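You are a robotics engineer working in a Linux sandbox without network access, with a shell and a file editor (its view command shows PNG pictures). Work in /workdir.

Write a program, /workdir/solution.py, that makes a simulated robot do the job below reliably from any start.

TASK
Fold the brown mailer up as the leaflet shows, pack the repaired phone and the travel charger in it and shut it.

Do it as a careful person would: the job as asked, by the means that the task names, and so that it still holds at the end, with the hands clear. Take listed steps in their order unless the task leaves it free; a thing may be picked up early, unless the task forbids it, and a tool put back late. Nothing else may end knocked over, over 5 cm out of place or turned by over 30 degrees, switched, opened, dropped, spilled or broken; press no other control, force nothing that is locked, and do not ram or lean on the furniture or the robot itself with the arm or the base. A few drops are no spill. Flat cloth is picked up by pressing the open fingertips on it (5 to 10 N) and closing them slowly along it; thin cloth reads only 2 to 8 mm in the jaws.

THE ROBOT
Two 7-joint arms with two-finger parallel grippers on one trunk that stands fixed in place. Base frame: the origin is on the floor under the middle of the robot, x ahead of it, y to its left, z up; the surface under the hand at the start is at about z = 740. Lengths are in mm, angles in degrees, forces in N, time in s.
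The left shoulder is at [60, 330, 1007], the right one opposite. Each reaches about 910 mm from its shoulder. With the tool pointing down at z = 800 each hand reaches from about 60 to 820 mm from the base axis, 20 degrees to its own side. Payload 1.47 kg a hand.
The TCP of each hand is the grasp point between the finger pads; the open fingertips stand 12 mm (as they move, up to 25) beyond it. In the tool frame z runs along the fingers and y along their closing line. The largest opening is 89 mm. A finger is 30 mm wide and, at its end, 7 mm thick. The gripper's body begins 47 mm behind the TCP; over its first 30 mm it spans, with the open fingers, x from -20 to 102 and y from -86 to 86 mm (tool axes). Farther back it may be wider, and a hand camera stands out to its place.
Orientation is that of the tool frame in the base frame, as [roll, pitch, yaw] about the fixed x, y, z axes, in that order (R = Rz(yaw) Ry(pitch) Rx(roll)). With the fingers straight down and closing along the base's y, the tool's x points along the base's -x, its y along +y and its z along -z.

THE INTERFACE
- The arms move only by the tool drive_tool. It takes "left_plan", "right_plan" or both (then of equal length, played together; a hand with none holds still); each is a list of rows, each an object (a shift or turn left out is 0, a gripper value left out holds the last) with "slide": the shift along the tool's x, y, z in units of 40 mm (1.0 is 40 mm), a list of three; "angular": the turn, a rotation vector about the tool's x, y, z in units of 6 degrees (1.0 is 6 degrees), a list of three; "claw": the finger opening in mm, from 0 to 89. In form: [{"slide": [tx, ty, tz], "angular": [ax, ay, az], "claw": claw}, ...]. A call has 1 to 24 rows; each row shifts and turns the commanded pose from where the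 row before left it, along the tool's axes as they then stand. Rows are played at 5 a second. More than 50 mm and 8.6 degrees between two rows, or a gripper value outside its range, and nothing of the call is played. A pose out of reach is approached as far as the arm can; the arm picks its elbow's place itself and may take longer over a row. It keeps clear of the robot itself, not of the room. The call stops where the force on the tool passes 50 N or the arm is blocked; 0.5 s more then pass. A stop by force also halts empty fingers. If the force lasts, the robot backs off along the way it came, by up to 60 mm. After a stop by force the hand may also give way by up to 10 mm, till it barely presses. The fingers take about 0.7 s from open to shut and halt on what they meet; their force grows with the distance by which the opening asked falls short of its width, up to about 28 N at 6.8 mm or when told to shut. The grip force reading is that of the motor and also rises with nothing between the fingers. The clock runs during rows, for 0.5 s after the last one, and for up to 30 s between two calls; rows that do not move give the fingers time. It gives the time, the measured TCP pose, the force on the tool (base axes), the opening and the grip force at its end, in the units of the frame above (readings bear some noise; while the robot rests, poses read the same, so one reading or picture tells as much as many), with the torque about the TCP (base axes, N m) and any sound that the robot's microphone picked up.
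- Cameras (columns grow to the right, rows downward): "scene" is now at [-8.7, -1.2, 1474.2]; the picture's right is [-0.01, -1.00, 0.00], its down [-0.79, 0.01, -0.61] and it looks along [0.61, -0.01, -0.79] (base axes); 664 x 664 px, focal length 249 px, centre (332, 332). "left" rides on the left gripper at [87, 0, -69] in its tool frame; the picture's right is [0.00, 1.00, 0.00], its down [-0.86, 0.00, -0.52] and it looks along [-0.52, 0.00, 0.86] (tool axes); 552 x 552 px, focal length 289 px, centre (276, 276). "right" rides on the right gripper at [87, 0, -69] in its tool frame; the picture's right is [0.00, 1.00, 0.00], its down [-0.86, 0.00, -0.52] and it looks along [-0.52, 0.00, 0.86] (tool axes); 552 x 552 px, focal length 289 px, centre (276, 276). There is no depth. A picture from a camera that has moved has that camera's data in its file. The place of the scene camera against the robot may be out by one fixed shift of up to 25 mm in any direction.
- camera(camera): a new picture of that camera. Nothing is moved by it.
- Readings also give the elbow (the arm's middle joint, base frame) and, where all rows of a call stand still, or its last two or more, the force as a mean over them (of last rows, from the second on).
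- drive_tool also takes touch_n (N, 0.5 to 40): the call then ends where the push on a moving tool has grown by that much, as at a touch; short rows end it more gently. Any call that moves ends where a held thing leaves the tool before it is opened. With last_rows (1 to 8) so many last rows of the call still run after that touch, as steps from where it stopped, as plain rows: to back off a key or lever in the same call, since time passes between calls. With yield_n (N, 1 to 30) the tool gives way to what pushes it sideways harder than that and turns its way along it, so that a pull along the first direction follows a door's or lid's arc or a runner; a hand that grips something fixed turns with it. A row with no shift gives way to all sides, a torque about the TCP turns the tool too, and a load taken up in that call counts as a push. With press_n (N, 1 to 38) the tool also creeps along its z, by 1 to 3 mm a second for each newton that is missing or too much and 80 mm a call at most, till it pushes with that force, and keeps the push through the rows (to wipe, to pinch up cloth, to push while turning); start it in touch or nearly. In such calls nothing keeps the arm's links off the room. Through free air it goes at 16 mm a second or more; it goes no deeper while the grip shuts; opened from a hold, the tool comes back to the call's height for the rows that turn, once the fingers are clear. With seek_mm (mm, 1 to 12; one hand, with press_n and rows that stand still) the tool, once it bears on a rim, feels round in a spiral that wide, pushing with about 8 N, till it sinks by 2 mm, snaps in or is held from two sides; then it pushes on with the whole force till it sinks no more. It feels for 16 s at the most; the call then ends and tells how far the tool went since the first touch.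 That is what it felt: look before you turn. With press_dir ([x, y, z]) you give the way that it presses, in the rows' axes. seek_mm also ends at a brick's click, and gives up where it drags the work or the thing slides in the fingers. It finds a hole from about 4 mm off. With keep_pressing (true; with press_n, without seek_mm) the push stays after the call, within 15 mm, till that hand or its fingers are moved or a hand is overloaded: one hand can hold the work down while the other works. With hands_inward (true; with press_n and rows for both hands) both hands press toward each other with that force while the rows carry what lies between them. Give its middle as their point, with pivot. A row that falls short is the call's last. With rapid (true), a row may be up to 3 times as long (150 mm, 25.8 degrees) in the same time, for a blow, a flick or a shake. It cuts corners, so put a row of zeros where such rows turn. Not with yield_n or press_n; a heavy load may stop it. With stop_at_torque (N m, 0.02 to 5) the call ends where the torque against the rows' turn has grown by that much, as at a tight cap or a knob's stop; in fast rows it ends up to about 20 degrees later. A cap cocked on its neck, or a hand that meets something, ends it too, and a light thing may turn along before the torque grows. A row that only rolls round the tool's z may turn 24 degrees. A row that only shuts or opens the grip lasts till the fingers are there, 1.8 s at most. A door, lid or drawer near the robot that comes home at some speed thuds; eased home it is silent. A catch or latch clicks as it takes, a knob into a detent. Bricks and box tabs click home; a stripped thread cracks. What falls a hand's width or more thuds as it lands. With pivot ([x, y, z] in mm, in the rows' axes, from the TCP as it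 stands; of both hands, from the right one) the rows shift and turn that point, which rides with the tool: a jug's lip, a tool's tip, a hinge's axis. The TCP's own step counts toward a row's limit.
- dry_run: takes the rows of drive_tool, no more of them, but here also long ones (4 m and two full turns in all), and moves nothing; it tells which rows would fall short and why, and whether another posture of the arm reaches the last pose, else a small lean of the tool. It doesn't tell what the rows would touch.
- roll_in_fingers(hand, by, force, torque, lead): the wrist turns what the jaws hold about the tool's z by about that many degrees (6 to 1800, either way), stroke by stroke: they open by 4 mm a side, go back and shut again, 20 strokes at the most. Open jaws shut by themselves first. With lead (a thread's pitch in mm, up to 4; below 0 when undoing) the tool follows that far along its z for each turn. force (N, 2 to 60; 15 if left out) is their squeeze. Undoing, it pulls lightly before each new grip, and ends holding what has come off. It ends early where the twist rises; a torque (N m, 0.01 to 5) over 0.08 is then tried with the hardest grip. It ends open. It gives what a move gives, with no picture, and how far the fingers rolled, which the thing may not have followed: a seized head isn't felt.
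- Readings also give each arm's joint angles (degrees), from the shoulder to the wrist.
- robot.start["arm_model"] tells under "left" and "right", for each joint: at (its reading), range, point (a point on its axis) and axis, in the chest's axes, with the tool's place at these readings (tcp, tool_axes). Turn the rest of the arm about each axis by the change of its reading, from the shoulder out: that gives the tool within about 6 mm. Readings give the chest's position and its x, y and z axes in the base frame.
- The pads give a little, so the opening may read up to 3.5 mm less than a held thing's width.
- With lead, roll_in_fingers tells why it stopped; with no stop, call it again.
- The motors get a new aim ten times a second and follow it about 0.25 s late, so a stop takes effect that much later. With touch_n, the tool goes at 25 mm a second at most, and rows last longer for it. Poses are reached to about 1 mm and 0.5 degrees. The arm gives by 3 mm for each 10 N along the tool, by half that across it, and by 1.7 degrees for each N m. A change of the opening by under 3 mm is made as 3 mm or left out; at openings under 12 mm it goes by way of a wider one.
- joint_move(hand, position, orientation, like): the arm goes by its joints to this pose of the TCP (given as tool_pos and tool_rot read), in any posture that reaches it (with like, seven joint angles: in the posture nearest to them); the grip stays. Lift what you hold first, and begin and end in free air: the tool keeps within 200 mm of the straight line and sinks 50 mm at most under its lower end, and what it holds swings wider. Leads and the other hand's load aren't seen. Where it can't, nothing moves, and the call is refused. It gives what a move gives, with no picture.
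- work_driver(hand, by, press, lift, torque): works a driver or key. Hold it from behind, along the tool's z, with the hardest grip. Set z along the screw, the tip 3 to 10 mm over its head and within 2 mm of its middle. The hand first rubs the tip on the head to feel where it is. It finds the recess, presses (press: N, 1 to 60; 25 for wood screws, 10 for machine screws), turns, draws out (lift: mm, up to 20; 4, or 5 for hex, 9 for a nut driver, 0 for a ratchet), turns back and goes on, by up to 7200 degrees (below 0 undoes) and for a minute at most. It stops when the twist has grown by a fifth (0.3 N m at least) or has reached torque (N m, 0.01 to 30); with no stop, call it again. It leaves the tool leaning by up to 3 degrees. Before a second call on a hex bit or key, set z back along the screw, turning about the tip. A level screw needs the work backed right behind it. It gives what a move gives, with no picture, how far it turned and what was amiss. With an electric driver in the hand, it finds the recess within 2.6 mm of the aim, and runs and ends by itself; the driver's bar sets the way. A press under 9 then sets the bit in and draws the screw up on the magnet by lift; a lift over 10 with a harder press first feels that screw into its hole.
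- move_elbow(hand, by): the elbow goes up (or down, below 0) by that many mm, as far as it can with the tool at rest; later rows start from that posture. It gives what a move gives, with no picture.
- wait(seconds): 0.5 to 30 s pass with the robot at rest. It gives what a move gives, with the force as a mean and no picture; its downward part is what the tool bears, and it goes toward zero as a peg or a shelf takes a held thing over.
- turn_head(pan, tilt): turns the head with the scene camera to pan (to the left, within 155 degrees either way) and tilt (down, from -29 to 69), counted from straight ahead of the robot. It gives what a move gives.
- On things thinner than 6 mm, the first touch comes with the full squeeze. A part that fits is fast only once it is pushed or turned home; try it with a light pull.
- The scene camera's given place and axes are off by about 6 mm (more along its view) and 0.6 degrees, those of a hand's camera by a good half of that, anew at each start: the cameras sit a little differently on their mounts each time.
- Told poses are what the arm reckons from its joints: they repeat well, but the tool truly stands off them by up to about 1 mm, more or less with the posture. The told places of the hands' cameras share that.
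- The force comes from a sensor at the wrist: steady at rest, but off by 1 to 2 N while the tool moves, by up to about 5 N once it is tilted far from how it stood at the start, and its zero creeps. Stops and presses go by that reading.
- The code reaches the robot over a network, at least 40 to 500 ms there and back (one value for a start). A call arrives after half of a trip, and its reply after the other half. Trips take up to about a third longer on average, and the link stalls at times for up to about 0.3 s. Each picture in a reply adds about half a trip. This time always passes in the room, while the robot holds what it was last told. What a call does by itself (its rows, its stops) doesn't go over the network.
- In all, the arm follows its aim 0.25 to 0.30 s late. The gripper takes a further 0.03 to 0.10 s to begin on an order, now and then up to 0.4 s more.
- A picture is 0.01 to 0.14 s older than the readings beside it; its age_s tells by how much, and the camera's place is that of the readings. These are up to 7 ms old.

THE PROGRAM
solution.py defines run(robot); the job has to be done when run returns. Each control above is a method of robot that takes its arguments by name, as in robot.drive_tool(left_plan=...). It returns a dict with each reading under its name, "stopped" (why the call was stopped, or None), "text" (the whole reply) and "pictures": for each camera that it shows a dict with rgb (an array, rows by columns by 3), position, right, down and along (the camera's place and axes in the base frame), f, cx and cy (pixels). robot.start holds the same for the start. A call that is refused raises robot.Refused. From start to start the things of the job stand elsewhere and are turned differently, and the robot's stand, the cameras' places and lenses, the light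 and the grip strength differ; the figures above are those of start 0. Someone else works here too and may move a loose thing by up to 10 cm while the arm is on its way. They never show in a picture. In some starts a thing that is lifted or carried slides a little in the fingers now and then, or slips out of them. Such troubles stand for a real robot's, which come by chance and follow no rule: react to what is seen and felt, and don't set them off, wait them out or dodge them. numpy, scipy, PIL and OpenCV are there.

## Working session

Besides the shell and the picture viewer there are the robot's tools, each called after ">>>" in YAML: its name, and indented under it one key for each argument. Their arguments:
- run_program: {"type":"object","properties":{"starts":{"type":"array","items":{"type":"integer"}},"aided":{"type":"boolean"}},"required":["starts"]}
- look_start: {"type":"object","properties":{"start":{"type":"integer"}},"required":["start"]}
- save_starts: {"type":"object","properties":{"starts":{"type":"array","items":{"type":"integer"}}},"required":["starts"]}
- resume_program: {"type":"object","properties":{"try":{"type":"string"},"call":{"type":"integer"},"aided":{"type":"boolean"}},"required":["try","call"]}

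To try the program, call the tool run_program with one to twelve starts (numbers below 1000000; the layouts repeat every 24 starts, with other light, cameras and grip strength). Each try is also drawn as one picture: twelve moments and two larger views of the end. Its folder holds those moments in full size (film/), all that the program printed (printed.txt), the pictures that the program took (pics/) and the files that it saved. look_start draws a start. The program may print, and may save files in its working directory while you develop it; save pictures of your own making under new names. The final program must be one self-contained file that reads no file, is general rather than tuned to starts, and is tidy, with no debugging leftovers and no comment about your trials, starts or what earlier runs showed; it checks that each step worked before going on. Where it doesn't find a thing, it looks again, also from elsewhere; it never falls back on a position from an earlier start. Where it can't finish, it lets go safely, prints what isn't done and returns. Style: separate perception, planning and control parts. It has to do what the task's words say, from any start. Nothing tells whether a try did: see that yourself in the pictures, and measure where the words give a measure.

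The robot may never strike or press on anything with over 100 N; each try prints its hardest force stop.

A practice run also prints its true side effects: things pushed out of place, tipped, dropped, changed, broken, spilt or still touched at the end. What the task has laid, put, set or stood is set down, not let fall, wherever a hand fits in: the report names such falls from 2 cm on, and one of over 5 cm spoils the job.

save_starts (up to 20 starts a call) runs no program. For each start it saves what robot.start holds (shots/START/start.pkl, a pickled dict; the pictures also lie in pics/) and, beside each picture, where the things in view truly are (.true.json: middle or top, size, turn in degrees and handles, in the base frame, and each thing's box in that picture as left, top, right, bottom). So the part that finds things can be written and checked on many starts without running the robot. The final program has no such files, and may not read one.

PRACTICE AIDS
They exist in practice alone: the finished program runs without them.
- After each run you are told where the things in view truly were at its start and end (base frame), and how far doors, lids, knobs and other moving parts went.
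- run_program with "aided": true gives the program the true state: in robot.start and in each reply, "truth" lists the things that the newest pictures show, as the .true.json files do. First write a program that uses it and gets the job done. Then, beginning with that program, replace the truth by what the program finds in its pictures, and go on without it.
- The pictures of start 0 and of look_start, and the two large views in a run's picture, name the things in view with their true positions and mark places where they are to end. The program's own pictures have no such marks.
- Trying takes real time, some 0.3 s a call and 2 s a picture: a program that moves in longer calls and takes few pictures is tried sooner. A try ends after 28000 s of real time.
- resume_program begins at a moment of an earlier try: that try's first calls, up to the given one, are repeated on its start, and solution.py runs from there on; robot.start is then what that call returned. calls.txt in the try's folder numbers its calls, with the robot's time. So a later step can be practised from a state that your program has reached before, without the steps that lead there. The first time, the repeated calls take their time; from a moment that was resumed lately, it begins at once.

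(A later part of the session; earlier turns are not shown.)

```bash
cd /workdir; cat src/p5_job.py
```

```text
# ======================================================================== the job

def search(find, views):
    """Looks for something in one view after another."""
    for view in views:
        try:
            return find(view)
        except Trouble as trouble:
            reason = trouble
    raise reason


class Workplace:
    """The hands and the eyes, and what is known of the things on the bench."""

    def __init__(self, robot):
        self.link, self.sight = Link(robot), Sight()
        self.hands = {name: Hand(self.link, name) for name in SIDES}
        self.mailer = self.station = self.overview = self.close_view = None
        self.things, self.boxed, self.latched, self.charger_side = {}, set(), set(), 1

    def know(self, mailer):
        self.mailer = mailer
        for hand in self.hands.values():
            hand.frame = Frame(mailer.place, flipped=hand.name == 'left')

    def fold(self, name):
        return self.mailer.folds.get(name, 0)

    def pair(self, side):
        """The hand that works on this side, and the one that holds the mailer meanwhile."""
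        return self.hands[side], self.hands['left' if side == 'right' else 'right']

    def view(self, camera):
        picture = self.link.picture(camera)
        return View(camera, picture, {name: (*hand.pose(), hand.opening()) for name, hand in self.hands.items()})

    def view_from(self, hand, aim):
        hand.enter([aim.aside(), aim])
        hand.go([aim])
        self.close_view = self.view(hand.name)
        hand.go([aim.aside(z=aim.point[2])])
        return self.close_view

    def take_overview(self):
        for hand in self.hands.values():
            hand.rest()
        self.overview = self.view('scene')

    def look(self, hand, expected=(), aim=LOOK_LOW):
        """Finds the mailer anew from above, and the angles of the folds that are expected to have changed."""
        hand.withdraw()
        views = (self.view_from(hand, vantage) for vantage in (aim, LOOK_WIDE))
        self.know(search(lambda view: self.sight.follow_mailer(view, self.mailer, dict(expected)), views))

    def hold_down(self, hand, aim, force):
        if hand.hold is not aim:
            hand.withdraw()
            hand.press(aim, force)

    def hold_wall(self, hand, aim):
        if hand.hold is not aim:
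            hand.withdraw()
            hand.pinch(aim, 44)
            hand.push((0, 0, -12))

    def free_hands(self):
        for hand in sorted(self.hands.values(), key=lambda hand: hand.hold is not None):
            hand.withdraw()


# ------------------------------------------------------------------------ finding things

def find_blank(work, pans):
    work.link.call('turn_head', pan=next(pans), tilt=55)
    work.take_overview()
    work.know(work.sight.find_blank(work.overview))


def calibrate(work):
    """Views of the flat blank from several sides tell how the cameras really sit."""
    views = []
    for hand in work.hands.values():
        with hand.working_in(Frame(calibration_place(work.mailer.place), flipped=hand.name == 'left')):
            for aim in CALIBRATION:
                hand.enter([aim])
                views.append(work.view(hand.name))
        hand.rest()
    work.know(work.sight.calibrate(work.overview, views, work.mailer))
    work.station = station_behind(work.sight.bench_edge(work.overview))
    for hand in work.hands.values():
        hand.home = Frame(work.station, flipped=hand.name == 'left')


def bench_views(work):
    """The overview, and then a view from each hand over its half of the bench."""
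    yield work.overview
    for hand in work.hands.values():
        with hand.working_in(hand.home):
            view = work.view_from(hand, LOOK_WIDE)
        yield view


def find_things(work):
    """Finds the things that are not in the mailer."""
    work.take_overview()
    for thing in (PHONE, CHARGER):
        if thing not in work.boxed:
            work.things[thing] = search(lambda view: work.sight.find_thing(view, thing, work.mailer), bench_views(work))


def survey(work):
    find_things(work)
    work.know(search(work.sight.find_blank, bench_views(work)))


# ------------------------------------------------------------------------ carrying

Carry = namedtuple('Carry', 'cost hand grasp goal aims')


def carries(work, thing, goals, lean, mailer):
    """The ways to take a thing with that lean of the hand and to bring it to a goal, with their costs."""
    place, edges = work.things[thing], mailer_edges(state_of(work.mailer)).points
    obstacles = np.vstack([edges[edges[:, 2] > BENCH + 10]] + [
        np.insert(outline_of(other, at), 2, BENCH + 12, 1) for other, at in work.things.items() if other != thing])
    for grasp in grasps(thing, place, lean, mailer):
        room, ahead = room_for(grasp.opened(grasp.width + 16), obstacles)
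        risk = 8 * max(0, 6 - room) + max(0, ahead - max(740, place[0] + 50))
        for (hand, goal), turn in product(goals, (0, 180, -180)):
            goal = vec(*goal[:2], place[2] + wrap(goal[2] - place[2], 180) + turn)
            way = [carried(grasp, place, stop).moved(z=height) for stop, height in carry_way(place, goal, mailer)]
            if mailer and way[-1].axes[1, 0] * (goal[1] - mailer.place[1]) > 0:
                continue
            aims = [grasp.drawn_back(130), grasp, *way, carried(grasp, place, goal)]
            with hand.working_in(WORLD):
                postures = hand.arm.postures([hand.target(aim) for aim in aims], CARRY_SWINGS)
            if postures:
                yield Carry(postures[0][0] + risk + 0.1 * np.linalg.norm(goal - place), hand, grasp, goal, aims)


def plan_carry(work, thing, goals, mailer):
    """The best way to carry a thing to one of the goals (hand, place); the hand leans only if it has to."""
    for leans in ((0,),) if mailer else ((0,), (18, -18), (32, -32)):
        options = [option for lean in leans for option in carries(work, thing, goals, lean, mailer)]
        if options:
            return min(options, key=lambda option: option.cost)
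    raise Trouble(f'no hand gets the {thing.name} to its place')


def close_in(work, thing, hand, grasp):
    """Brings the fingers down around a thing, aiming anew on the way. Gives the aim, or None if it lies elsewhere."""
    boxed = in_tray(work.mailer, work.things[thing])
    for distance in (70 if boxed else 45, 0):
        believed = work.things[thing]
        place = work.things[thing] = work.sight.find_thing(work.view(hand.name), thing, work.mailer, believed)
        if np.linalg.norm(place - believed) > 25:
            return None
        grasp = carried(grasp, believed, place)
        hand.settle()
        around = grasp.opened(grasp.width + (8 if boxed else 20))
        if hand.go([around.drawn_back(distance)], touch=not distance and 4):
            raise Trouble(f'the fingers came down on the {thing.name}')
    return grasp


def take(work, thing, goals, mailer):
    """Grips a thing, and gives the plan for carrying it."""
    for _ in range(3):
        plan = plan_carry(work, thing, goals, mailer)
        hand = plan.hand
        with hand.working_in(WORLD):
            hand.enter([aim.opened(WIDE) for aim in plan.aims], CARRY_SWINGS)
            grasp = close_in(work, thing, hand, plan.grasp)
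            if grasp:
                hand.hold, hand.pinching = grasp, True
                if abs(hand.grip(0) - grasp.width + 1) > 4:
                    raise Trouble(f'the fingers missed the {thing.name}')
                return plan._replace(grasp=grasp.opened(0))
            hand.go([plan.aims[0].opened(WIDE)])
        hand.rest()
    raise Trouble(f'the {thing.name} does not stay in its place')


def lower_into_mailer(work, thing, hand, aim, goal):
    """Lowers a thing between the walls, allowing for how it has slid in the fingers. True if it reached the floor."""
    for trust in (1, 1, 0):
        seen = work.sight.held_thing(work.view(hand.name), thing, work.mailer, goal, OVER_THE_RIM)
        over_seat = aim.moved(*(goal[:2] - seen[:2]) * trust, CARD)
        if hand.touch_down(over_seat, above=OVER_THE_RIM - CARD) < aim.point[2] + 30:
            return True
        hand.go([aim.moved(z=OVER_THE_RIM)], step=25, carrying=True)
    return False


def carry(work, thing, goals, mailer=None):
    """Takes a thing from where it lies and sets it down at one of the goals, on the bench or in the mailer."""
    _, hand, grasp, goal, _ = take(work, thing, goals, mailer)
    place, width = work.things[thing], round(hand.opening())
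    way = [carried(grasp, place, stop).moved(z=height) for stop, height in carry_way(place, goal, mailer)]
    work.boxed.discard(thing)
    with hand.working_in(WORLD):
        try:
            hand.go(way, step=25, carrying=True)
            if not mailer:
                hand.touch_down(carried(grasp, place, goal), above=18, below=8)
            elif lower_into_mailer(work, thing, hand, carried(grasp, place, goal), goal):
                work.things[thing] = goal
                work.boxed.add(thing)
            else:
                hand.touch_down(grasp, by=way[::-1], above=LOW)
        finally:
            hand.grip(width + (7 if mailer else 16))
            hand.hold, hand.pinching = None, False
            hand.go([hand.place(commanded=True).drawn_back(150)])


# ------------------------------------------------------------------------ getting ready

def in_the_way(work):
    """The things that lie on the blank's route or too far off to be taken upright."""
    cover = route_cover(work.mailer.place, work.station)
    return [thing for thing, place in work.things.items() if distances_to(thing, place, cover).min() < 22
            or min(np.linalg.norm(place[:2] - hand.arm.shoulder[:2]) for hand in work.hands.values()) > 640]


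def park(work, thing):
    """Lays a thing aside, in easy reach, where the bench is bare."""
    place, clutter = work.things[thing], work.sight.clutter(work.overview)
    taken = np.vstack([route_cover(work.mailer.place, work.station), clutter[distances_to(thing, place, clutter) > 28]]
                      + [outline_of(other, at) for other, at in work.things.items() if other != thing])
    carry(work, thing, [(hand, spot) for hand in work.hands.values()
                        for spot in islice(parking_spots(thing, place, taken, hand.arm), 2)])


def at_station(work):
    offset = work.mailer.place - work.station
    return abs(offset[0]) < 7 and abs(offset[1]) < 12 and abs(wrap(offset[2])) < 3.5 and not in_the_way(work)


def bring_to_station(work):
    """Clears the blank's route, or else slides it a stretch of its way."""
    for thing in in_the_way(work):
        return park(work, thing)
    ways = drag_ways(work.mailer.place, work.station)
    drag_along(work.link, {work.hands[name]: aims for name, aims in ways.items()}, 14)


# ------------------------------------------------------------------------ folding

def lift_front_edge(hand, x, radius, angle, preload):
    """A finger pad presses on the cut edge and lifts it by friction, about a crease at that radius."""
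    edge = front_edge(x)
    hand.enter([edge.aside(), edge, edge.moved(y=radius / 2, z=radius)])
    hand.touch_down(edge.moved(y=-7), by=[edge.moved(y=-8, z=110)], below=6)
    hand.shift((0, 9, -0.5), step=3)
    hand.push((0, preload, -3), rounds=5, tolerance=1.5)
    if abs(hand.place(edge.pad).point[1] - edge.point[1]) > 5:
        raise Trouble('the finger did not find the edge of the card')
    start = hand.place(edge.pad, commanded=True)
    radius -= GIVE * preload
    crease = start.point + vec(0, radius, 0)
    hand.go([start._replace(point=arc(crease, radius, a, FORWARD)) for a in span(0, angle, np.degrees(7 / radius))])
    hand.link.wait(1)
    off = start._replace(point=arc(crease, radius + 22, angle, FORWARD))
    hand.go([off, off.moved(y=-40), off.moved(y=-40, z=max(0, 130 - off.point[2]))])


def loosen_back(work):
    """Raises the base against the held back wall, which leaves their crease a little bent."""
    worker, holder = work.pair('right')
    work.hold_down(holder, HOLD_BACK, (0, -7, -34))
    work.look(worker)
    lift_front_edge(worker, 30, 173.5, 56, 10)


def level_base(work):
    """Presses the base flat, so that the loosened back wall shows how far it stands off the bench."""
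    worker, holder = work.pair('right')
    worker.withdraw()
    work.hold_down(holder, HOLD_FRONT_OF_BASE, (0, 0, -20))
    work.look(worker, {'back': 18})


def raise_back(work):
    worker, holder = work.pair('right')
    if work.fold('back') < 45:
        if holder.hold is not HOLD_FRONT_OF_BASE:
            level_base(work)
        aims = [under_lid(angle) for angle in span(max(5, work.fold('back') - 11), 105, 5)]
        worker.enter([aims[0].aside()] + aims[::5])
        worker.go([aims[0].moved(190, -100, 110), aims[0].moved(60, 5, 60), aims[0].moved(45, 5, 15), aims[0]])
        worker.go(aims, step=18)
        work.link.wait(3)
        worker.go([under_lid(angle) for angle in span(100, 40, 10)])
        worker.withdraw()
    work.hold_down(holder, HOLD_FLAP, (0, 0, -25))
    work.look(worker, {'back': 51}, LOOK_HIGH)
    aims = [under_lid(angle) for angle in span(work.fold('back') - 16, 143, 5)]
    worker.enter([aims[0].aside()] + aims[::5])
    worker.go([aims[0].moved(190, -60, 30), aims[0].moved(60, 5, 0), aims[0]])
    worker.go(aims, step=18)
    work.link.wait(12)
    worker.go([under_lid(angle) for angle in span(135, 62, 10)])
    worker.shift((130, 0, 0))


def loosen_front(work):
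    worker, holder = work.pair('right')
    work.hold_down(holder, HOLD_BACK_OF_BASE, (0, -7, -34))
    work.look(worker)
    lift_front_edge(worker, 45, 60.5, 88, 12)


def push_front(worker, first, last, dwell):
    aims = [on_front(angle) for angle in span(first, last, 5)]
    worker.enter([aims[0].aside()] + aims[::6])
    worker.go([aims[0].moved(0, -25, 90), aims[0].moved(0, -18, 0), aims[0]])
    worker.go(aims, step=10)
    worker.link.wait(dwell)
    clear = on_front(100).moved(y=-35, z=12)
    worker.go([on_front(angle) for angle in span(last, 100, 5)] + [clear], step=10)
    worker.shift((0, 0, 60))


def raise_front(work):
    worker, holder = work.pair('right')
    if holder.hold is not HOLD_BACK_OF_BASE:
        work.hold_down(holder, HOLD_BACK_OF_BASE, (0, -7, -34))
        work.look(worker)
    push_front(worker, max(39, work.fold('front') - 10), 145, 12)


def fold_ears(work, side):
    worker, holder = work.pair(side)
    worker.withdraw()
    work.hold_down(holder, HOLD_BASE, (0, 0, -25))
    work.look(worker)
    walls = [wall for wall in ('back', 'front') if work.fold(f'{side} {wall} ear') <= 80]
    worker.enter([on_ear(walls[0], 0).aside()] + [on_ear(wall, angle) for wall in walls for angle in (0, 70, 150)])
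    for wall in walls:
        start, end = on_ear(wall, 0, gap=10), on_ear(wall, 70)
        worker.go([start.moved(70, 0, 80), start.moved(35, 0, 10), start])
        worker.go([on_ear(wall, angle) for angle in span(0, 152, 8)], step=10)
        work.link.wait(12)
        worker.go([on_ear(wall, angle) for angle in span(142, 70, 10)] + [end.moved(40, 0, 15), end.moved(70, 0, 70)],
                  step=20)


def straighten_front(work):
    worker, holder = work.pair('left')
    worker.withdraw()
    work.hold_down(holder, HOLD_BASE, (0, 0, -25))
    push_front(worker, work.fold('front') - 12, 97, 3)


def hold_for_rolling(work, holder):
    """Takes hold of the mailer so that its back wall stands upright, and gives the line that it tilts about."""
    if holder.name in work.latched:
        work.hold_wall(holder, PINCH_SIDE)
        return vec(98, 0, 0)
    if not holder.pinching:
        holder.withdraw()
        upright = on_lid_corner(88, work.fold('lid'))
        holder.pinch(on_lid_corner(work.fold('back'), work.fold('lid')), 56, [upright], aside=(20, 160))
        holder.go([upright], step=6, turn=4)
        holder.push((0, 0, -10))
    return vec(226, 0, 0)


def roll_side(work, side):
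    """Rolls a side flap up, over the ears and down inside, till its tabs click into the base."""
    worker, holder = work.pair(side)
    worker.withdraw()
    pivot = hold_for_rolling(work, holder)
    work.look(worker, {'back': 87})
    aims = [under_flap(angle) for angle in span(21, 90, 5)]
    worker.enter([aims[0].aside()] + aims[::4] + rolling()[::2] + squeezing()[-1:], swings=(55, 62, 70))
    worker.go([aims[0].moved(60, 0, 90), aims[0].moved(50, 0, 10)])
    holder.ease()
    level = holder.place(commanded=True)
    holder.go([level.turned(rot('y', np.degrees(66 / (226 + pivot[0]))), pivot)], step=12, turn=3)
    worker.go(aims[:1])
    holder.go([level], step=10, turn=3)
    holder.push((0, 0, -12))
    clicks = work.link.clicks
    worker.go(aims, step=12)
    worker.go(rolling(), step=6)
    worker.hold, worker.pinching = PINCH_SIDE.moved(), True
    worker.go(squeezing(), step=3)
    for lean in (4, 8, 0, -5, 6, 0):
        if worker.opening() > 11 or lean == 0:
            worker.go([worker.place(commanded=True)._replace(axes=tool(0, lean, FORWARD))], turn=2)
    for _ in range(6):
        if work.link.clicks < clicks + 2 and worker.force()[2] < 36:
            worker.shift((0, 0, -4), step=2)
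    if work.link.clicks >= clicks + 2:
        work.latched.add(side)
        work.know(work.mailer._replace(folds={**work.mailer.folds, **TRAY, **rolled(side)}))


def fold_wing(work, side):
    worker, holder = work.pair(side)
    worker.withdraw()
    work.hold_wall(holder, PINCH_FRONT)
    work.look(worker, aim=LOOK_HIGH)
    start, end = on_wing(0, gap=14), on_wing(70)
    worker.enter([start.aside(20), start, on_wing(80), on_wing(160)], swings=(0, 20, 40))
    worker.go([start.moved(70, 12, 0), start])
    worker.go([on_wing(angle) for angle in span(0, 160, 8)], step=10)
    work.link.wait(12)
    worker.go([on_wing(angle) for angle in span(150, 70, 10)] + [end.moved(80, 0, 10)], step=15)


def lid_angle(work):
    """How far the lid leans from upright toward the front."""
    return work.fold('back') + work.fold('lid') - 90


def fold_tuck(work):
    """Bends the tuck flap forward while the lid swings back, which leaves the tray open."""
    worker, holder = work.pair('right')
    worker.withdraw()
    work.hold_wall(holder, PINCH_FRONT)
    work.look(worker, {'lid': work.fold('lid'), 'tuck': work.fold('tuck')}, LOOK_HIGH)
    first, last = vec(lid_angle(work), lid_angle(work) + work.fold('tuck')), vec(-75, 68)
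    aims = [on_tuck(*(first + (last - first) * part)) for part in np.linspace(0, 1, 17)]
    worker.pinch(aims[0], 44, aims[4::4], swings=(40, 55, 70), aside=(0, 280))
    worker.go(aims, step=10, turn=5)
    work.link.wait(12)
    worker.go([on_tuck(*(last * part)) for part in np.linspace(1, 0.6, 6)], step=10, turn=5)
    worker.grip(30)
    worker.hold, worker.pinching = None, False
    clear = worker.place(commanded=True).drawn_back(70)
    worker.go([clear, clear._replace(point=vec(*clear.point[:2], max(clear.point[2], 240)))])


# ------------------------------------------------------------------------ packing and shutting

def is_packed(work, thing):
    if thing not in work.boxed:
        return False
    offset = (work.things[thing] - seat_in(work.mailer, thing, work.charger_side)) @ Frame(work.mailer.place).axes
    return abs(offset[0]) < 6.5 and abs(offset[1]) < 20 and abs(wrap(offset[2], 180)) < 12


def pack(work):
    """Sets the next thing into its seat."""
    work.free_hands()
    find_things(work)
    if not work.boxed:
        work.charger_side = 1 if work.things[CHARGER][1] < work.mailer.place[1] else -1
    thing = CHARGER if is_packed(work, PHONE) else PHONE
    seat = seat_in(work.mailer, thing, work.charger_side)
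    carry(work, thing, [(hand, seat) for hand in work.hands.values()], work.mailer)


def look_inside(work):
    set_down, work.boxed = work.boxed, set()
    work.free_hands()
    work.look(work.hands['right'], {'lid': work.fold('lid')}, LOOK_HIGH)
    for thing in set_down:
        with suppress(Trouble):
            work.things[thing] = work.sight.find_thing(work.close_view, thing, work.mailer, work.things[thing])
            work.boxed.add(thing)


def is_shut(work):
    return lid_angle(work) > 82


def shut(work):
    worker, holder = work.pair('left')
    worker.withdraw()
    work.hold_down(holder, HOLD_RIM, (0, 0, -12))
    work.look(worker, {'lid': work.fold('lid')}, LOOK_HIGH)
    aims = [shutting(angle) for angle in span(lid_angle(work) - 5, 96, 3)]
    worker.enter([aims[0].aside(aims[0].point[1], aims[0].point[2] + 40)] + aims[::8], swings=(20, 40, 55))
    worker.go([aims[0].moved(z=32), aims[0]])
    worker.go(aims, step=10)
    worker.shift((0, 0, 60), step=8)
    work.free_hands()


# ------------------------------------------------------------------------ the sequence

Step = namedtuple('Step', 'words do check done tries', defaults=(3,))


def steps(work):
    def looking(side, expected=(), aim=LOOK_LOW):
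        return partial(work.look, work.hands[side], expected, aim)

    def folded(angle, *panels):
        return lambda: all(work.fold(panel) > angle for panel in panels)

    pans = cycle((0, 15, -15))
    yield Step('find the mailer', partial(find_blank, work, pans), None, lambda: work.mailer)
    yield Step('measure the mailer', partial(calibrate, work), None, lambda: work.station is not None)
    yield Step('find the phone and the charger', partial(find_things, work), None, lambda: len(work.things) == 2)
    yield Step('bring the mailer to the hands', partial(bring_to_station, work), partial(survey, work),
               partial(at_station, work), 18)
    yield Step('loosen the back wall', partial(loosen_back, work), partial(level_base, work), folded(10, 'back'), 5)
    yield Step('raise the back wall', partial(raise_back, work), looking('right', {'back': 80}, LOOK_HIGH),
               folded(73, 'back'))
    yield Step('loosen the front wall', partial(loosen_front, work), looking('right', {'front': 46}),
               folded(36, 'front'), 5)
    yield Step('raise the front wall', partial(raise_front, work), looking('right', {'front': 84}), folded(75, 'front'))
    for side in SIDES:
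        ears = {f'{side} back ear': 85, f'{side} front ear': 85}
        yield Step(f'fold the {side} ears in', partial(fold_ears, work, side),
                   looking(side, {**ears, 'front': 77, 'back': 76}), folded(77, *ears))
    yield Step('set the front wall upright', partial(straighten_front, work), looking('left', {'front': 85}),
               folded(81, 'front'))
    for side in SIDES:
        yield Step(f'roll the {side} wall in', partial(roll_side, work, side), looking(side),
                   lambda side=side: side in work.latched)
    for side in reversed(SIDES):
        yield Step(f'fold the {side} wing in', partial(fold_wing, work, side),
                   looking(side, {f'{side} wing': 91}, LOOK_HIGH), folded(83, f'{side} wing'))
    yield Step('fold the tuck flap', partial(fold_tuck, work), looking('right', {'lid': -43, 'tuck': 86}, LOOK_HIGH),
               folded(75, 'tuck'))
    yield Step('pack the phone and the charger', partial(pack, work), partial(look_inside, work),
               lambda: is_packed(work, PHONE) and is_packed(work, CHARGER), 10)
    yield Step('shut the lid', partial(shut, work), looking('left', {'lid': 91}, LOOK_HIGH), partial(is_shut, work))


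def attempt(action, words):
    try:
        action()
        return True
    except Trouble as trouble:
        print(f'Trouble while trying to {words}: {trouble}.')
        return False


def carry_out(work, step):
    """Does a step, and does it again while a look at the result shows that it is not done."""
    for _ in range(step.tries):
        if step.done():
            return True
        if not attempt(step.do, step.words):
            attempt(work.free_hands, 'let go')
        if step.check:
            attempt(step.check, 'look')
    return step.done()


def run(robot):
    work = Workplace(robot)
    todo = list(steps(work))
    while todo and carry_out(work, todo[0]):
        todo.pop(0)
    attempt(work.free_hands, 'let go')
    print('Not done: ' + '; '.join(step.words for step in todo) + '.' if todo else 'The mailer is packed and shut.')
```

```bash
cd /workdir; cat src/p2_sight.py
```

```text
# ======================================================================== perception
# Things are found by fitting their edges to the pictures. Colours are logarithms of lightness and warmth.

LIGHTNESS, WARMTH = 0, 1
FOLDS = [name for name, panel in PANELS.items() if panel.parent]

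# Sample points on edges, each with the edge's direction and the outward normals of the two faces that meet there.
Edges = namedtuple('Edges', 'points directions faces sides')

# Points on an outline with their normals, and the steps of colour between that gap inside and outside of it.
Template = namedtuple('Template', 'points normals gap steps')


def sample(image, pixels):
    if not pixels.size:
        return np.zeros((*pixels.shape[:-1], image.shape[-1]))
    flat = pixels.reshape(-1, pixels.shape[-2], 2).astype(np.float32)
    values = cv2.remap(image, flat, None, cv2.INTER_LINEAR, borderMode=cv2.BORDER_REPLICATE)
    return values.reshape(*pixels.shape[:-1], -1)


def hand_spheres(tcp, axes, width, own):
    """Middles and radii of balls that cover a hand; its own camera sees the fingers only."""
    balls = [(x, sign * (width / 2 + 6 + bulge), z, 9 + bulge) for sign in (1, -1) for x in (-8, 8)
             for z, bulge in ((finger_reach(width) - 5, 0), (0, 0), (-12, 2), (-26, 6))]
    if not own:
        balls += [(0, sign * width / 2, -50, 30) for sign in (1, -1)] + [(87, 0, -72, 27), (60, 0, -105, 24)]
        balls += [(0, 0, z, 48) for z in span(-85, -260, 25)]
    balls = np.array(balls)
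    return np.c_[tcp + balls[:, :3] @ axes.T, balls[:, 3]]


class View:
    """A picture, with the place of its camera and those of the hands at that time."""

    def __init__(self, camera, picture, hands):
        self.camera = camera
        self.eye = np.array(picture['position'], float)
        self.axes = np.array([picture[axis] for axis in ('right', 'down', 'along')], float).T
        self.focal, self.centre = picture['f'], vec(picture['cx'], picture['cy']) - 0.5
        self.balls = np.vstack([hand_spheres(*hand, own=name == camera) for name, hand in hands.items()])
        colour = np.log(np.asarray(picture['rgb'], np.float32) + 12)
        self.image = np.dstack([colour.mean(-1), colour[..., 0] - colour[..., 2]])
        smooth = cv2.GaussianBlur(self.image, (0, 0), 0.6)
        self.slopes = np.dstack([cv2.Sobel(smooth, -1, 1, 0), cv2.Sobel(smooth, -1, 0, 1)]) / 8

    def corrected(self, error):
        """The view with its camera shifted and turned, both in its own axes."""
        view = copy(self)
        view.eye = self.eye + self.axes @ error[:3]
        view.axes = self.axes @ Rotation.from_rotvec(np.radians(error[3:])).as_matrix()
        return view

    def project(self, points):
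        local = (points - self.eye) @ self.axes
        return self.centre + self.focal * local[..., :2] / np.maximum(local[..., 2:], 1)

    def colours(self, points):
        return sample(self.image, self.project(points))

    def shows(self, points):
        """Which points lie in the picture and behind no hand."""
        pixels, rays = self.project(points), points - self.eye
        inside = (np.abs(pixels - self.centre) < self.centre * (0.97, 0.9)).all(-1)
        balls, length = self.balls[:, :3] - self.eye, np.linalg.norm(rays, axis=-1, keepdims=True)
        along = np.clip(rays / length @ balls.T, 0, length)
        miss = (balls ** 2).sum(-1) - 2 * along * (rays / length @ balls.T) + along ** 2
        return inside & (miss > self.balls[:, 3] ** 2).all(-1)

    def trace(self, edges):
        """For each edge point its pixel, the normal there, and how many pixels a millimetre of the edge spans."""
        pixels = self.project(edges.points)
        step = self.project(edges.points + edges.directions) - pixels
        length = np.linalg.norm(step, axis=-1) + 1e-9
        return pixels, step[:, ::-1] * (1, -1) / length[:, None], length

    def across(self, pixels, normals):
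        """How steeply the colours change at pixels, along their normals."""
        slopes = sample(self.slopes, pixels)
        return slopes[..., :2] * normals[..., :1] + slopes[..., 2:] * normals[..., 1:]

    def profiles(self, pixels, normals, offsets):
        return self.across(pixels[:, None] + offsets[:, None] * normals[:, None], normals[:, None])


def edginess(contrast):
    return contrast ** 2 / (contrast ** 2 + 0.035 ** 2)


def rim_of(outline, spacing, trim=0):
    """Points along a convex outline, with their directions and outward normals."""
    corners = np.c_[outline, np.zeros(len(outline))]
    rim = []
    for a, b in zip(corners, np.roll(corners, -1, 0)):
        direction = unit(b - a)
        normal = np.cross(direction, UP)
        stops = span(trim, np.linalg.norm(b - a) - trim, spacing)
        rim += [(a + direction * stop, direction, normal * np.sign(normal @ (a - corners.mean(0))))
                for stop in (stops[1:] + stops[:-1]) / 2]
    return np.array(rim).transpose(1, 0, 2)


def on_blank(points, margin=0):
    return np.any([within(points, panel.outline, margin) for panel in PANELS.values()], 0)


def panel_rim(name):
    """A panel's rim and, for each point of it, the number of the fold that runs there, or -1 at a cut edge."""
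    points, directions, normals = rim_of(PANELS[name].outline, 5)
    folds = np.full(len(points), -1)
    for other, panel in PANELS.items():
        if name == panel.parent or other == PANELS[name].parent:
            folds[within(points + normals, panel.outline)] = FOLDS.index(other if name == panel.parent else name)
    return points, directions, normals, folds


RIMS = {name: panel_rim(name) for name in PANELS}


def placed_panels(state):
    frame = Frame(state[:3])
    return {name: (frame.axes @ axes, frame.point_out(origin))
            for name, (axes, origin) in panel_poses(dict(zip(FOLDS, state[3:]))).items()}


def mailer_edges(state):
    """Both edges of every cut and crease, for a state: the mailer's place and then its fold angles."""
    parts = []
    for name, (axes, origin) in placed_panels(state).items():
        points, directions, normals, folds = RIMS[name]
        mitre = np.tan(np.radians(np.clip(state[3 + folds], -90, 90)) / 2) * (folds >= 0)
        for face in (UP, -UP):
            local = points + (face - face[2] * mitre[:, None] * normals) * CARD / 2
            parts.append((origin + local @ axes.T, directions @ axes.T, np.tile(axes @ face, (len(points), 1)),
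                          normals @ axes.T * (folds < 0)[:, None]))
    return Edges(*map(np.vstack, zip(*parts)))


def hidden_by_mailer(state, eye, points):
    hidden = np.zeros(len(points), bool)
    for name, (axes, origin) in placed_panels(state).items():
        local, start = (points - origin) @ axes, (eye - origin) @ axes
        behind = np.flatnonzero(local[:, 2] * np.sign(start[2]) < -0.6 * CARD)
        crossing = start + (local[behind] - start) * (start[2] / (start[2] - local[behind, 2:]))
        hidden[behind] |= within(crossing, PANELS[name].outline, 0.7)
    return hidden


class MailerShape:
    """The mailer as something to fit; a flat crease shows no edge."""
    edges = staticmethod(mailer_edges)
    folds = np.concatenate([np.tile(rim[3], 2) for rim in RIMS.values()])

    def visible(self, state, edges, eye):
        to_eye = eye - edges.points
        facing = ((edges.faces * to_eye).sum(1) > 0) | ((edges.sides * to_eye).sum(1) > 0)
        sharp = (self.folds < 0) | (np.abs(state[3 + self.folds]) > 28)
        return facing & sharp & ~hidden_by_mailer(state, eye, edges.points)

    def contrast(self, across):
        return np.linalg.norm(across, axis=-1)


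class BlockShape:
    """A thing that lies flat, partly hidden by the mailer; its state is its place and height.

    The phone shows its dark silhouette and its sticker; the charger its top and, while it hangs, its foot.
    """

    def __init__(self, thing, mailer, hanging=False):
        self.dark, self.hanging, self.mailer = thing is PHONE, hanging, state_of(mailer)
        half, height = np.array(thing.size) / 2 - 0.5 * self.dark, thing.size[2]
        points, directions, sides = rim_of(rectangle(-half[0], half[0], -half[1], half[1]), 2, trim=7)
        ups = np.tile(UP, (len(points), 1))
        parts = [(points + ups * 1.5, directions, -ups, sides), (points + ups * (height - 1), directions, ups, sides)]
        if self.dark:
            points, directions, sides = rim_of(STICKER, 1, trim=2)
            parts.append((points + UP * height, -directions, np.tile(UP, (len(points), 1)), 0 * sides))
        self.own_edges = Edges(*map(np.vstack, zip(*parts)))

    def edges(self, state):
        frame = Frame(state)
        points, *others = (part @ frame.axes.T for part in self.own_edges)
        return Edges(frame.origin + points + UP * state[3], *others)

    def visible(self, state, edges, eye):
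        top, near = edges.faces[:, 2] > 0, (edges.sides * (eye - edges.points)).sum(1) > 0
        shown = top != near if self.dark else top | (near & self.hanging)
        return shown & ~hidden_by_mailer(self.mailer, eye, edges.points)

    def contrast(self, across):
        return 0.5 * np.maximum(-across[..., LIGHTNESS], 0) if self.dark else np.linalg.norm(across, axis=-1)


def seen_edges(view, shape, state):
    edges = shape.edges(state)
    chosen = np.flatnonzero(shape.visible(state, edges, view.eye))
    chosen = chosen[view.shows(edges.points[chosen])]
    return chosen, Edges(*(part[chosen] for part in edges))


def support(views, shape, state, slack=0.0):
    """How much edge the pictures show where the shape has its edges, and how much of these is in view."""
    found = total = 0
    for view in views:
        _, edges = seen_edges(view, shape, state)
        if len(edges.points):
            pixels, normals, length = view.trace(edges)
            found += length @ edginess(shape.contrast(view.profiles(pixels, normals, span(-slack, slack, 1))).max(1))
            total += length.sum()
    return found, total


def merit(views, shape, state, slack=0.0):
    found, total = support(views, shape, state, slack)
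    return found - 0.4 * total


def fit(views, shape, state, spread, errors=None, scales=(3, 2, 2, 1.4, 1.4, 1, 1, 1)):
    """Draws a shape's edges onto the nearest ones in the pictures, as far as the spread of its state allows.

    With errors (camera: spread), the corrections of those cameras are fitted too and follow the state.
    """
    errors, count = errors or {}, len(state)
    start = np.r_[state, np.zeros(6 * len(errors))]
    values, spread = start.copy(), np.concatenate([spread, *errors.values()])

    def corrected(view, values):
        if view.camera not in errors:
            return view
        return view.corrected(values[count + 6 * list(errors).index(view.camera):][:6])

    for scale in scales:
        nudged = values + 0.01 * np.eye(len(values))
        points = [shape.edges(other[:count]).points for other in nudged[:count]]
        points += [shape.edges(values[:count]).points] * (len(values) - count)
        matrix, gradient = np.diag(spread ** -2.0), (start - values) / spread ** 2
        for view in views:
            chosen, edges = seen_edges(corrected(view, values), shape, values[:count])
            if not len(chosen):
                continue
            pixels, normals, length = corrected(view, values).trace(edges)
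            slopes = np.array([((corrected(view, other).project(moved[chosen]) - pixels) * normals).sum(1) / 0.01
                               for other, moved in zip(nudged, points)])
            offsets = span(-3 * scale, 3 * scale, 0.34)
            contrast = shape.contrast(view.profiles(pixels, normals, offsets))
            peak = (contrast[:, 1:-1] > contrast[:, :-2]) & (contrast[:, 1:-1] >= contrast[:, 2:])
            pull = peak * edginess(contrast[:, 1:-1]) * np.exp(-0.5 * (offsets[1:-1] / scale) ** 2)
            weight = np.minimum(length, 1) * pull.sum(1) / (pull.sum(1) + 0.25) / (3 * scale) ** 2
            matrix += (slopes * weight) @ slopes.T
            gradient += slopes @ (weight * (pull @ offsets[1:-1]) / (pull.sum(1) + 1e-9))
        values = values + 1.3 * np.linalg.solve(matrix, gradient)
    return values


def slide(views, shape, state, reach, turn):
    """The best place for a rigid shape within a reach and a turn of its present one."""
    offsets = np.stack(np.meshgrid(*[span(-reach, reach, 2 + reach / 60)] * 2, [0]), -1).reshape(-1, 1, 3)
    origin, best = vec(*state[:2], 0), (-np.inf, state)
    seen = [seen_edges(view, shape, state)[1] for view in views]
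    for yaw in span(-turn, turn, 1.5 + turn / 30):
        scores = 0
        for view, edges in zip(views, seen):
            spin = rot('z', yaw).T
            edges = edges._replace(points=origin + (edges.points - origin) @ spin, directions=edges.directions @ spin)
            _, normals, length = view.trace(edges)
            across = view.across(view.project(edges.points + offsets), normals)
            scores = scores + edginess(shape.contrast(across)) @ length
        if scores.max() > best[0]:
            best = scores.max(), np.r_[state[:3] + offsets[scores.argmax(), 0] + (0, 0, yaw), state[3:]]
    return best[1]


def swing(views, state, name):
    """The state with one fold at the angle that fits best."""
    options = np.tile(state, (90, 1))
    options[:, 3 + FOLDS.index(name)] = np.linspace(*((-65, 98) if name == 'lid' else (-4, 125)), 90)
    return max(options, key=lambda option: merit(views, MailerShape(), option, slack=1))


def bench_grid(xs, ys, height):
    return np.stack(np.broadcast_arrays(xs[:, None], ys, BENCH + height), -1)


def spot(view, template, height, region, step, yaws):
    """Where in a region an outline at that height best shows its step of colour: (score up to 1, place)."""
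    pad = int(np.linalg.norm(template.points, axis=1).max() / step) + 2
    xs, ys = (np.arange(low - pad * step, high + pad * step, step) for low, high in region)
    grid = bench_grid(xs, ys, height)
    shown = view.shows(grid[::2, ::2]).repeat(2, 0).repeat(2, 1)[:len(xs), :len(ys)]
    steps = []
    for angle in np.arange(0, 360, 15):
        across = heading(angle) * template.gap
        change = cv2.GaussianBlur(view.colours(grid - across) - view.colours(grid + across), (0, 0), 2.5 / step)
        steps.append(np.tanh(1.5 * np.min([change[..., k] / size for k, size in template.steps.items()], 0)) * shown)
    best = -1, None
    for yaw in yaws:
        points, normals = template.points @ rot('z', yaw).T, template.normals @ rot('z', yaw).T
        kinds = np.round(np.degrees(np.arctan2(normals[:, 1], normals[:, 0])) / 15).astype(int) % len(steps)
        scores = sum(steps[kind][i:i + len(xs) - 2 * pad, j:j + len(ys) - 2 * pad]
                     for kind, (i, j) in zip(kinds, pad + np.round(points[:, :2] / step).astype(int))) / len(points)
        i, j = np.unravel_index(scores.argmax(), scores.shape)
        if scores[i, j] > best[0]:
            best = scores[i, j], vec(xs[i + pad], ys[j + pad], yaw)
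    return float(best[0]), best[1]


def blank_template():
    points, _, normals = np.concatenate([rim_of(panel.outline, 12) for panel in PANELS.values()], 1)
    outer = ~on_blank(points + 7 * normals)
    return Template(points[outer] - MIDDLE, normals[outer], 6, {LIGHTNESS: -0.16, WARMTH: 0.12})


def block_template(thing):
    """The charger is pale; the phone is dark, with a pale sticker on its screen."""
    half = np.array(thing.size) / 2
    points, _, normals = rim_of(rectangle(-half[0], half[0], -half[1], half[1]), 7, trim=4)
    if thing is CHARGER:
        return Template(points, normals, 5, {LIGHTNESS: 0.12, WARMTH: -0.1})
    sticker, _, outward = rim_of(STICKER * vec(0.85, 1), 3, trim=2)
    return Template(np.r_[points + 4 * normals, sticker], np.r_[normals, -outward], 7, {LIGHTNESS: -0.8})


WORK_AREA = (250, 860), (-480, 520)
CAMERA_SPREAD = {'scene': vec(15, 15, 15, 0.6, 0.6, 0.6), 'left': vec(3, 3, 5, 0.4, 0.4, 0.4),
                 'right': vec(3, 3, 5, 0.4, 0.4, 0.4)}
FLAT = np.zeros(len(FOLDS))
RIGID = np.r_[10, 10, 4, FLAT + 0.01]
SAG = np.r_[10, 10, 4, [{'front': 8, 'back': 8, 'lid': 6}.get(name, 3) for name in FOLDS]]


def state_of(mailer):
    return np.r_[mailer.place, [mailer.folds.get(name, 0) for name in FOLDS]]


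def clarity(views, shape, state, slack=0.0):
    """The part of a shape's edges that the pictures bear out."""
    found, total = support(views, shape, state, slack)
    return found / (total + 10)


class Sight:
    """Finds things in views, with what has been learnt about the errors of the cameras."""

    def __init__(self):
        self.errors = {camera: np.zeros(6) for camera in CAMERA_SPREAD}

    def corrected(self, view):
        return view.corrected(self.errors[view.camera])

    def find_blank(self, view):
        view = self.corrected(view)
        score, place = spot(view, blank_template(), CARD, WORK_AREA, 4, np.arange(-180, 180, 2.5))
        if score < 0.25:
            raise Trouble('the flat mailer is not to be seen')
        return Mailer(fit([view], MailerShape(), np.r_[place_around(place[:2], place[2]), FLAT], RIGID)[:3], {})

    def calibrate(self, overview, close_views, blank):
        """Learns the cameras' errors from views of the flat blank, and gives the blank's true place."""
        shape = MailerShape()
        state = slide([self.corrected(view) for view in close_views], shape, state_of(blank), 45, 3)
        shift = np.r_[state[:2] - blank.place[:2], 0] @ overview.axes
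        errors = {**self.errors, 'scene': self.errors['scene'] + np.r_[shift, 0, 0, 0]}
        views = [view.corrected(errors[view.camera]) for view in (overview, *close_views)]
        values = fit(views, shape, state, RIGID, CAMERA_SPREAD, (5, 4, 3, 3, 2, 2, 2, 1.4, 1.4, 1.4, 1, 1, 1, 1))
        state, changes = values[:len(state)], dict(zip(CAMERA_SPREAD, values[len(state):].reshape(-1, 6)))
        if min(clarity([view.corrected(changes[view.camera])], shape, state) for view in views) < 0.35:
            raise Trouble('the views of the flat mailer do not agree')
        self.errors = {camera: errors[camera] + changes[camera] for camera in errors}
        return Mailer(state[:3], {})

    def follow_mailer(self, view, mailer, expected):
        """The mailer near its last state. The expected folds may lie at any angle, and likely at that one."""
        views, shape = [self.corrected(view)], MailerShape()
        guesses = [mailer._replace(folds={**mailer.folds, **expected})] + [mailer] * bool(expected)
        for reach, turn in ((16, 4), (70, 26)):
            states = []
            for guess in guesses:
                state = slide(views, shape, state_of(guess), reach, turn)
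                states.append(fit(views, shape, state, SAG))
                if expected:
                    state[:3] = states[-1][:3]
                    for name in expected:
                        state = swing(views, state, name)
                    states.append(fit(views, shape, state, SAG))
            merits = [merit(views, shape, state) for state in states]
            merits[0] *= 1.05
            state = states[np.argmax(merits)]
            if clarity(views, shape, state) > 0.55:
                return Mailer(state[:3], {**mailer.folds, **{name: state[3 + FOLDS.index(name)] for name in expected}})
        raise Trouble('the mailer is not to be seen as it was expected')

    def find_thing(self, view, thing, mailer, near=None):
        """The place of a thing on the bench or in the mailer. Near a known place its edges alone will do."""
        views, shape = [self.corrected(view)], BlockShape(thing, mailer)
        region = WORK_AREA if near is None else near[:2, None] + (-130, 130)
        height = thing.size[2] * (0.5 if shape.dark else 1)
        score, place = spot(views[0], block_template(thing), height, region, 3, np.arange(0, 360, 7.5))
        sure_score, sure_clarity = (0.7, 0.55) if shape.dark else (0.82, 0.71)
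        guesses = [(place, 0.45)] * (score > sure_score) + [(near, sure_clarity)] * (near is not None)
        for guess, needed in guesses:
            state = slide(views, shape, np.r_[guess, CARD * in_tray(mailer, guess)], 8, 9)
            state = fit(views, shape, state, vec(5, 5, 5, 0.01))
            if clarity(views, shape, state) > needed:
                yaw = state[2] if near is None else near[2] + wrap(state[2] - near[2], 360 if shape.dark else 180)
                return vec(*state[:2], yaw)
        raise Trouble(f'the {thing.name} is not to be seen')

    def held_thing(self, view, thing, mailer, place, height):
        """Where a thing that should hang at a place and height really is; that place if the view does not tell."""
        views, shape = [self.corrected(view)], BlockShape(thing, mailer, hanging=True)
        along, reach = heading(place[2] + 90 - 90 * thing.held_across), thing.size[1 - thing.held_across] / 3
        best = 0.6, place
        for sag in (0, 3, 6):
            guesses = [np.r_[place + along * shift, height - sag] for shift in span(-reach, reach, 2)]
            state = max(guesses, key=lambda guess: clarity(views, shape, guess, slack=3))
            state = fit(views, shape, state, vec(4, 4, 2, 1), scales=(4, 3, 2, 2, 1.4, 1))
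            best = max(best, (clarity(views, shape, state) - 0.02 * sag, state[:3]), key=lambda option: option[0])
        return best[1]

    def bench_edge(self, view):
        """How far ahead the bench begins: its top is bright against the dark below it."""
        xs, ys = np.arange(190, 420, 2.0), np.arange(-400, 450, 5.0)
        lightness = self.corrected(view).colours(bench_grid(xs, ys, 0))[..., LIGHTNESS]
        return xs[2 + np.clip(lightness[4:] - lightness[:-4], -0.8, 0.8).mean(1).argmax()]

    def clutter(self, view):
        """Points of the bench's plane at which something shows a sharp edge, as shadows do not."""
        view, grid = self.corrected(view), bench_grid(np.arange(200, 860, 3.0), np.arange(-540, 540, 3.0), 0)
        slopes = sample(view.slopes, view.project(grid))[..., LIGHTNESS::2]
        sharp = cv2.blur((np.linalg.norm(slopes, axis=-1) > 0.1).astype(np.float32), (3, 3)) > 0.3
        return grid[::2, ::2][sharp[::2, ::2], :2]
```

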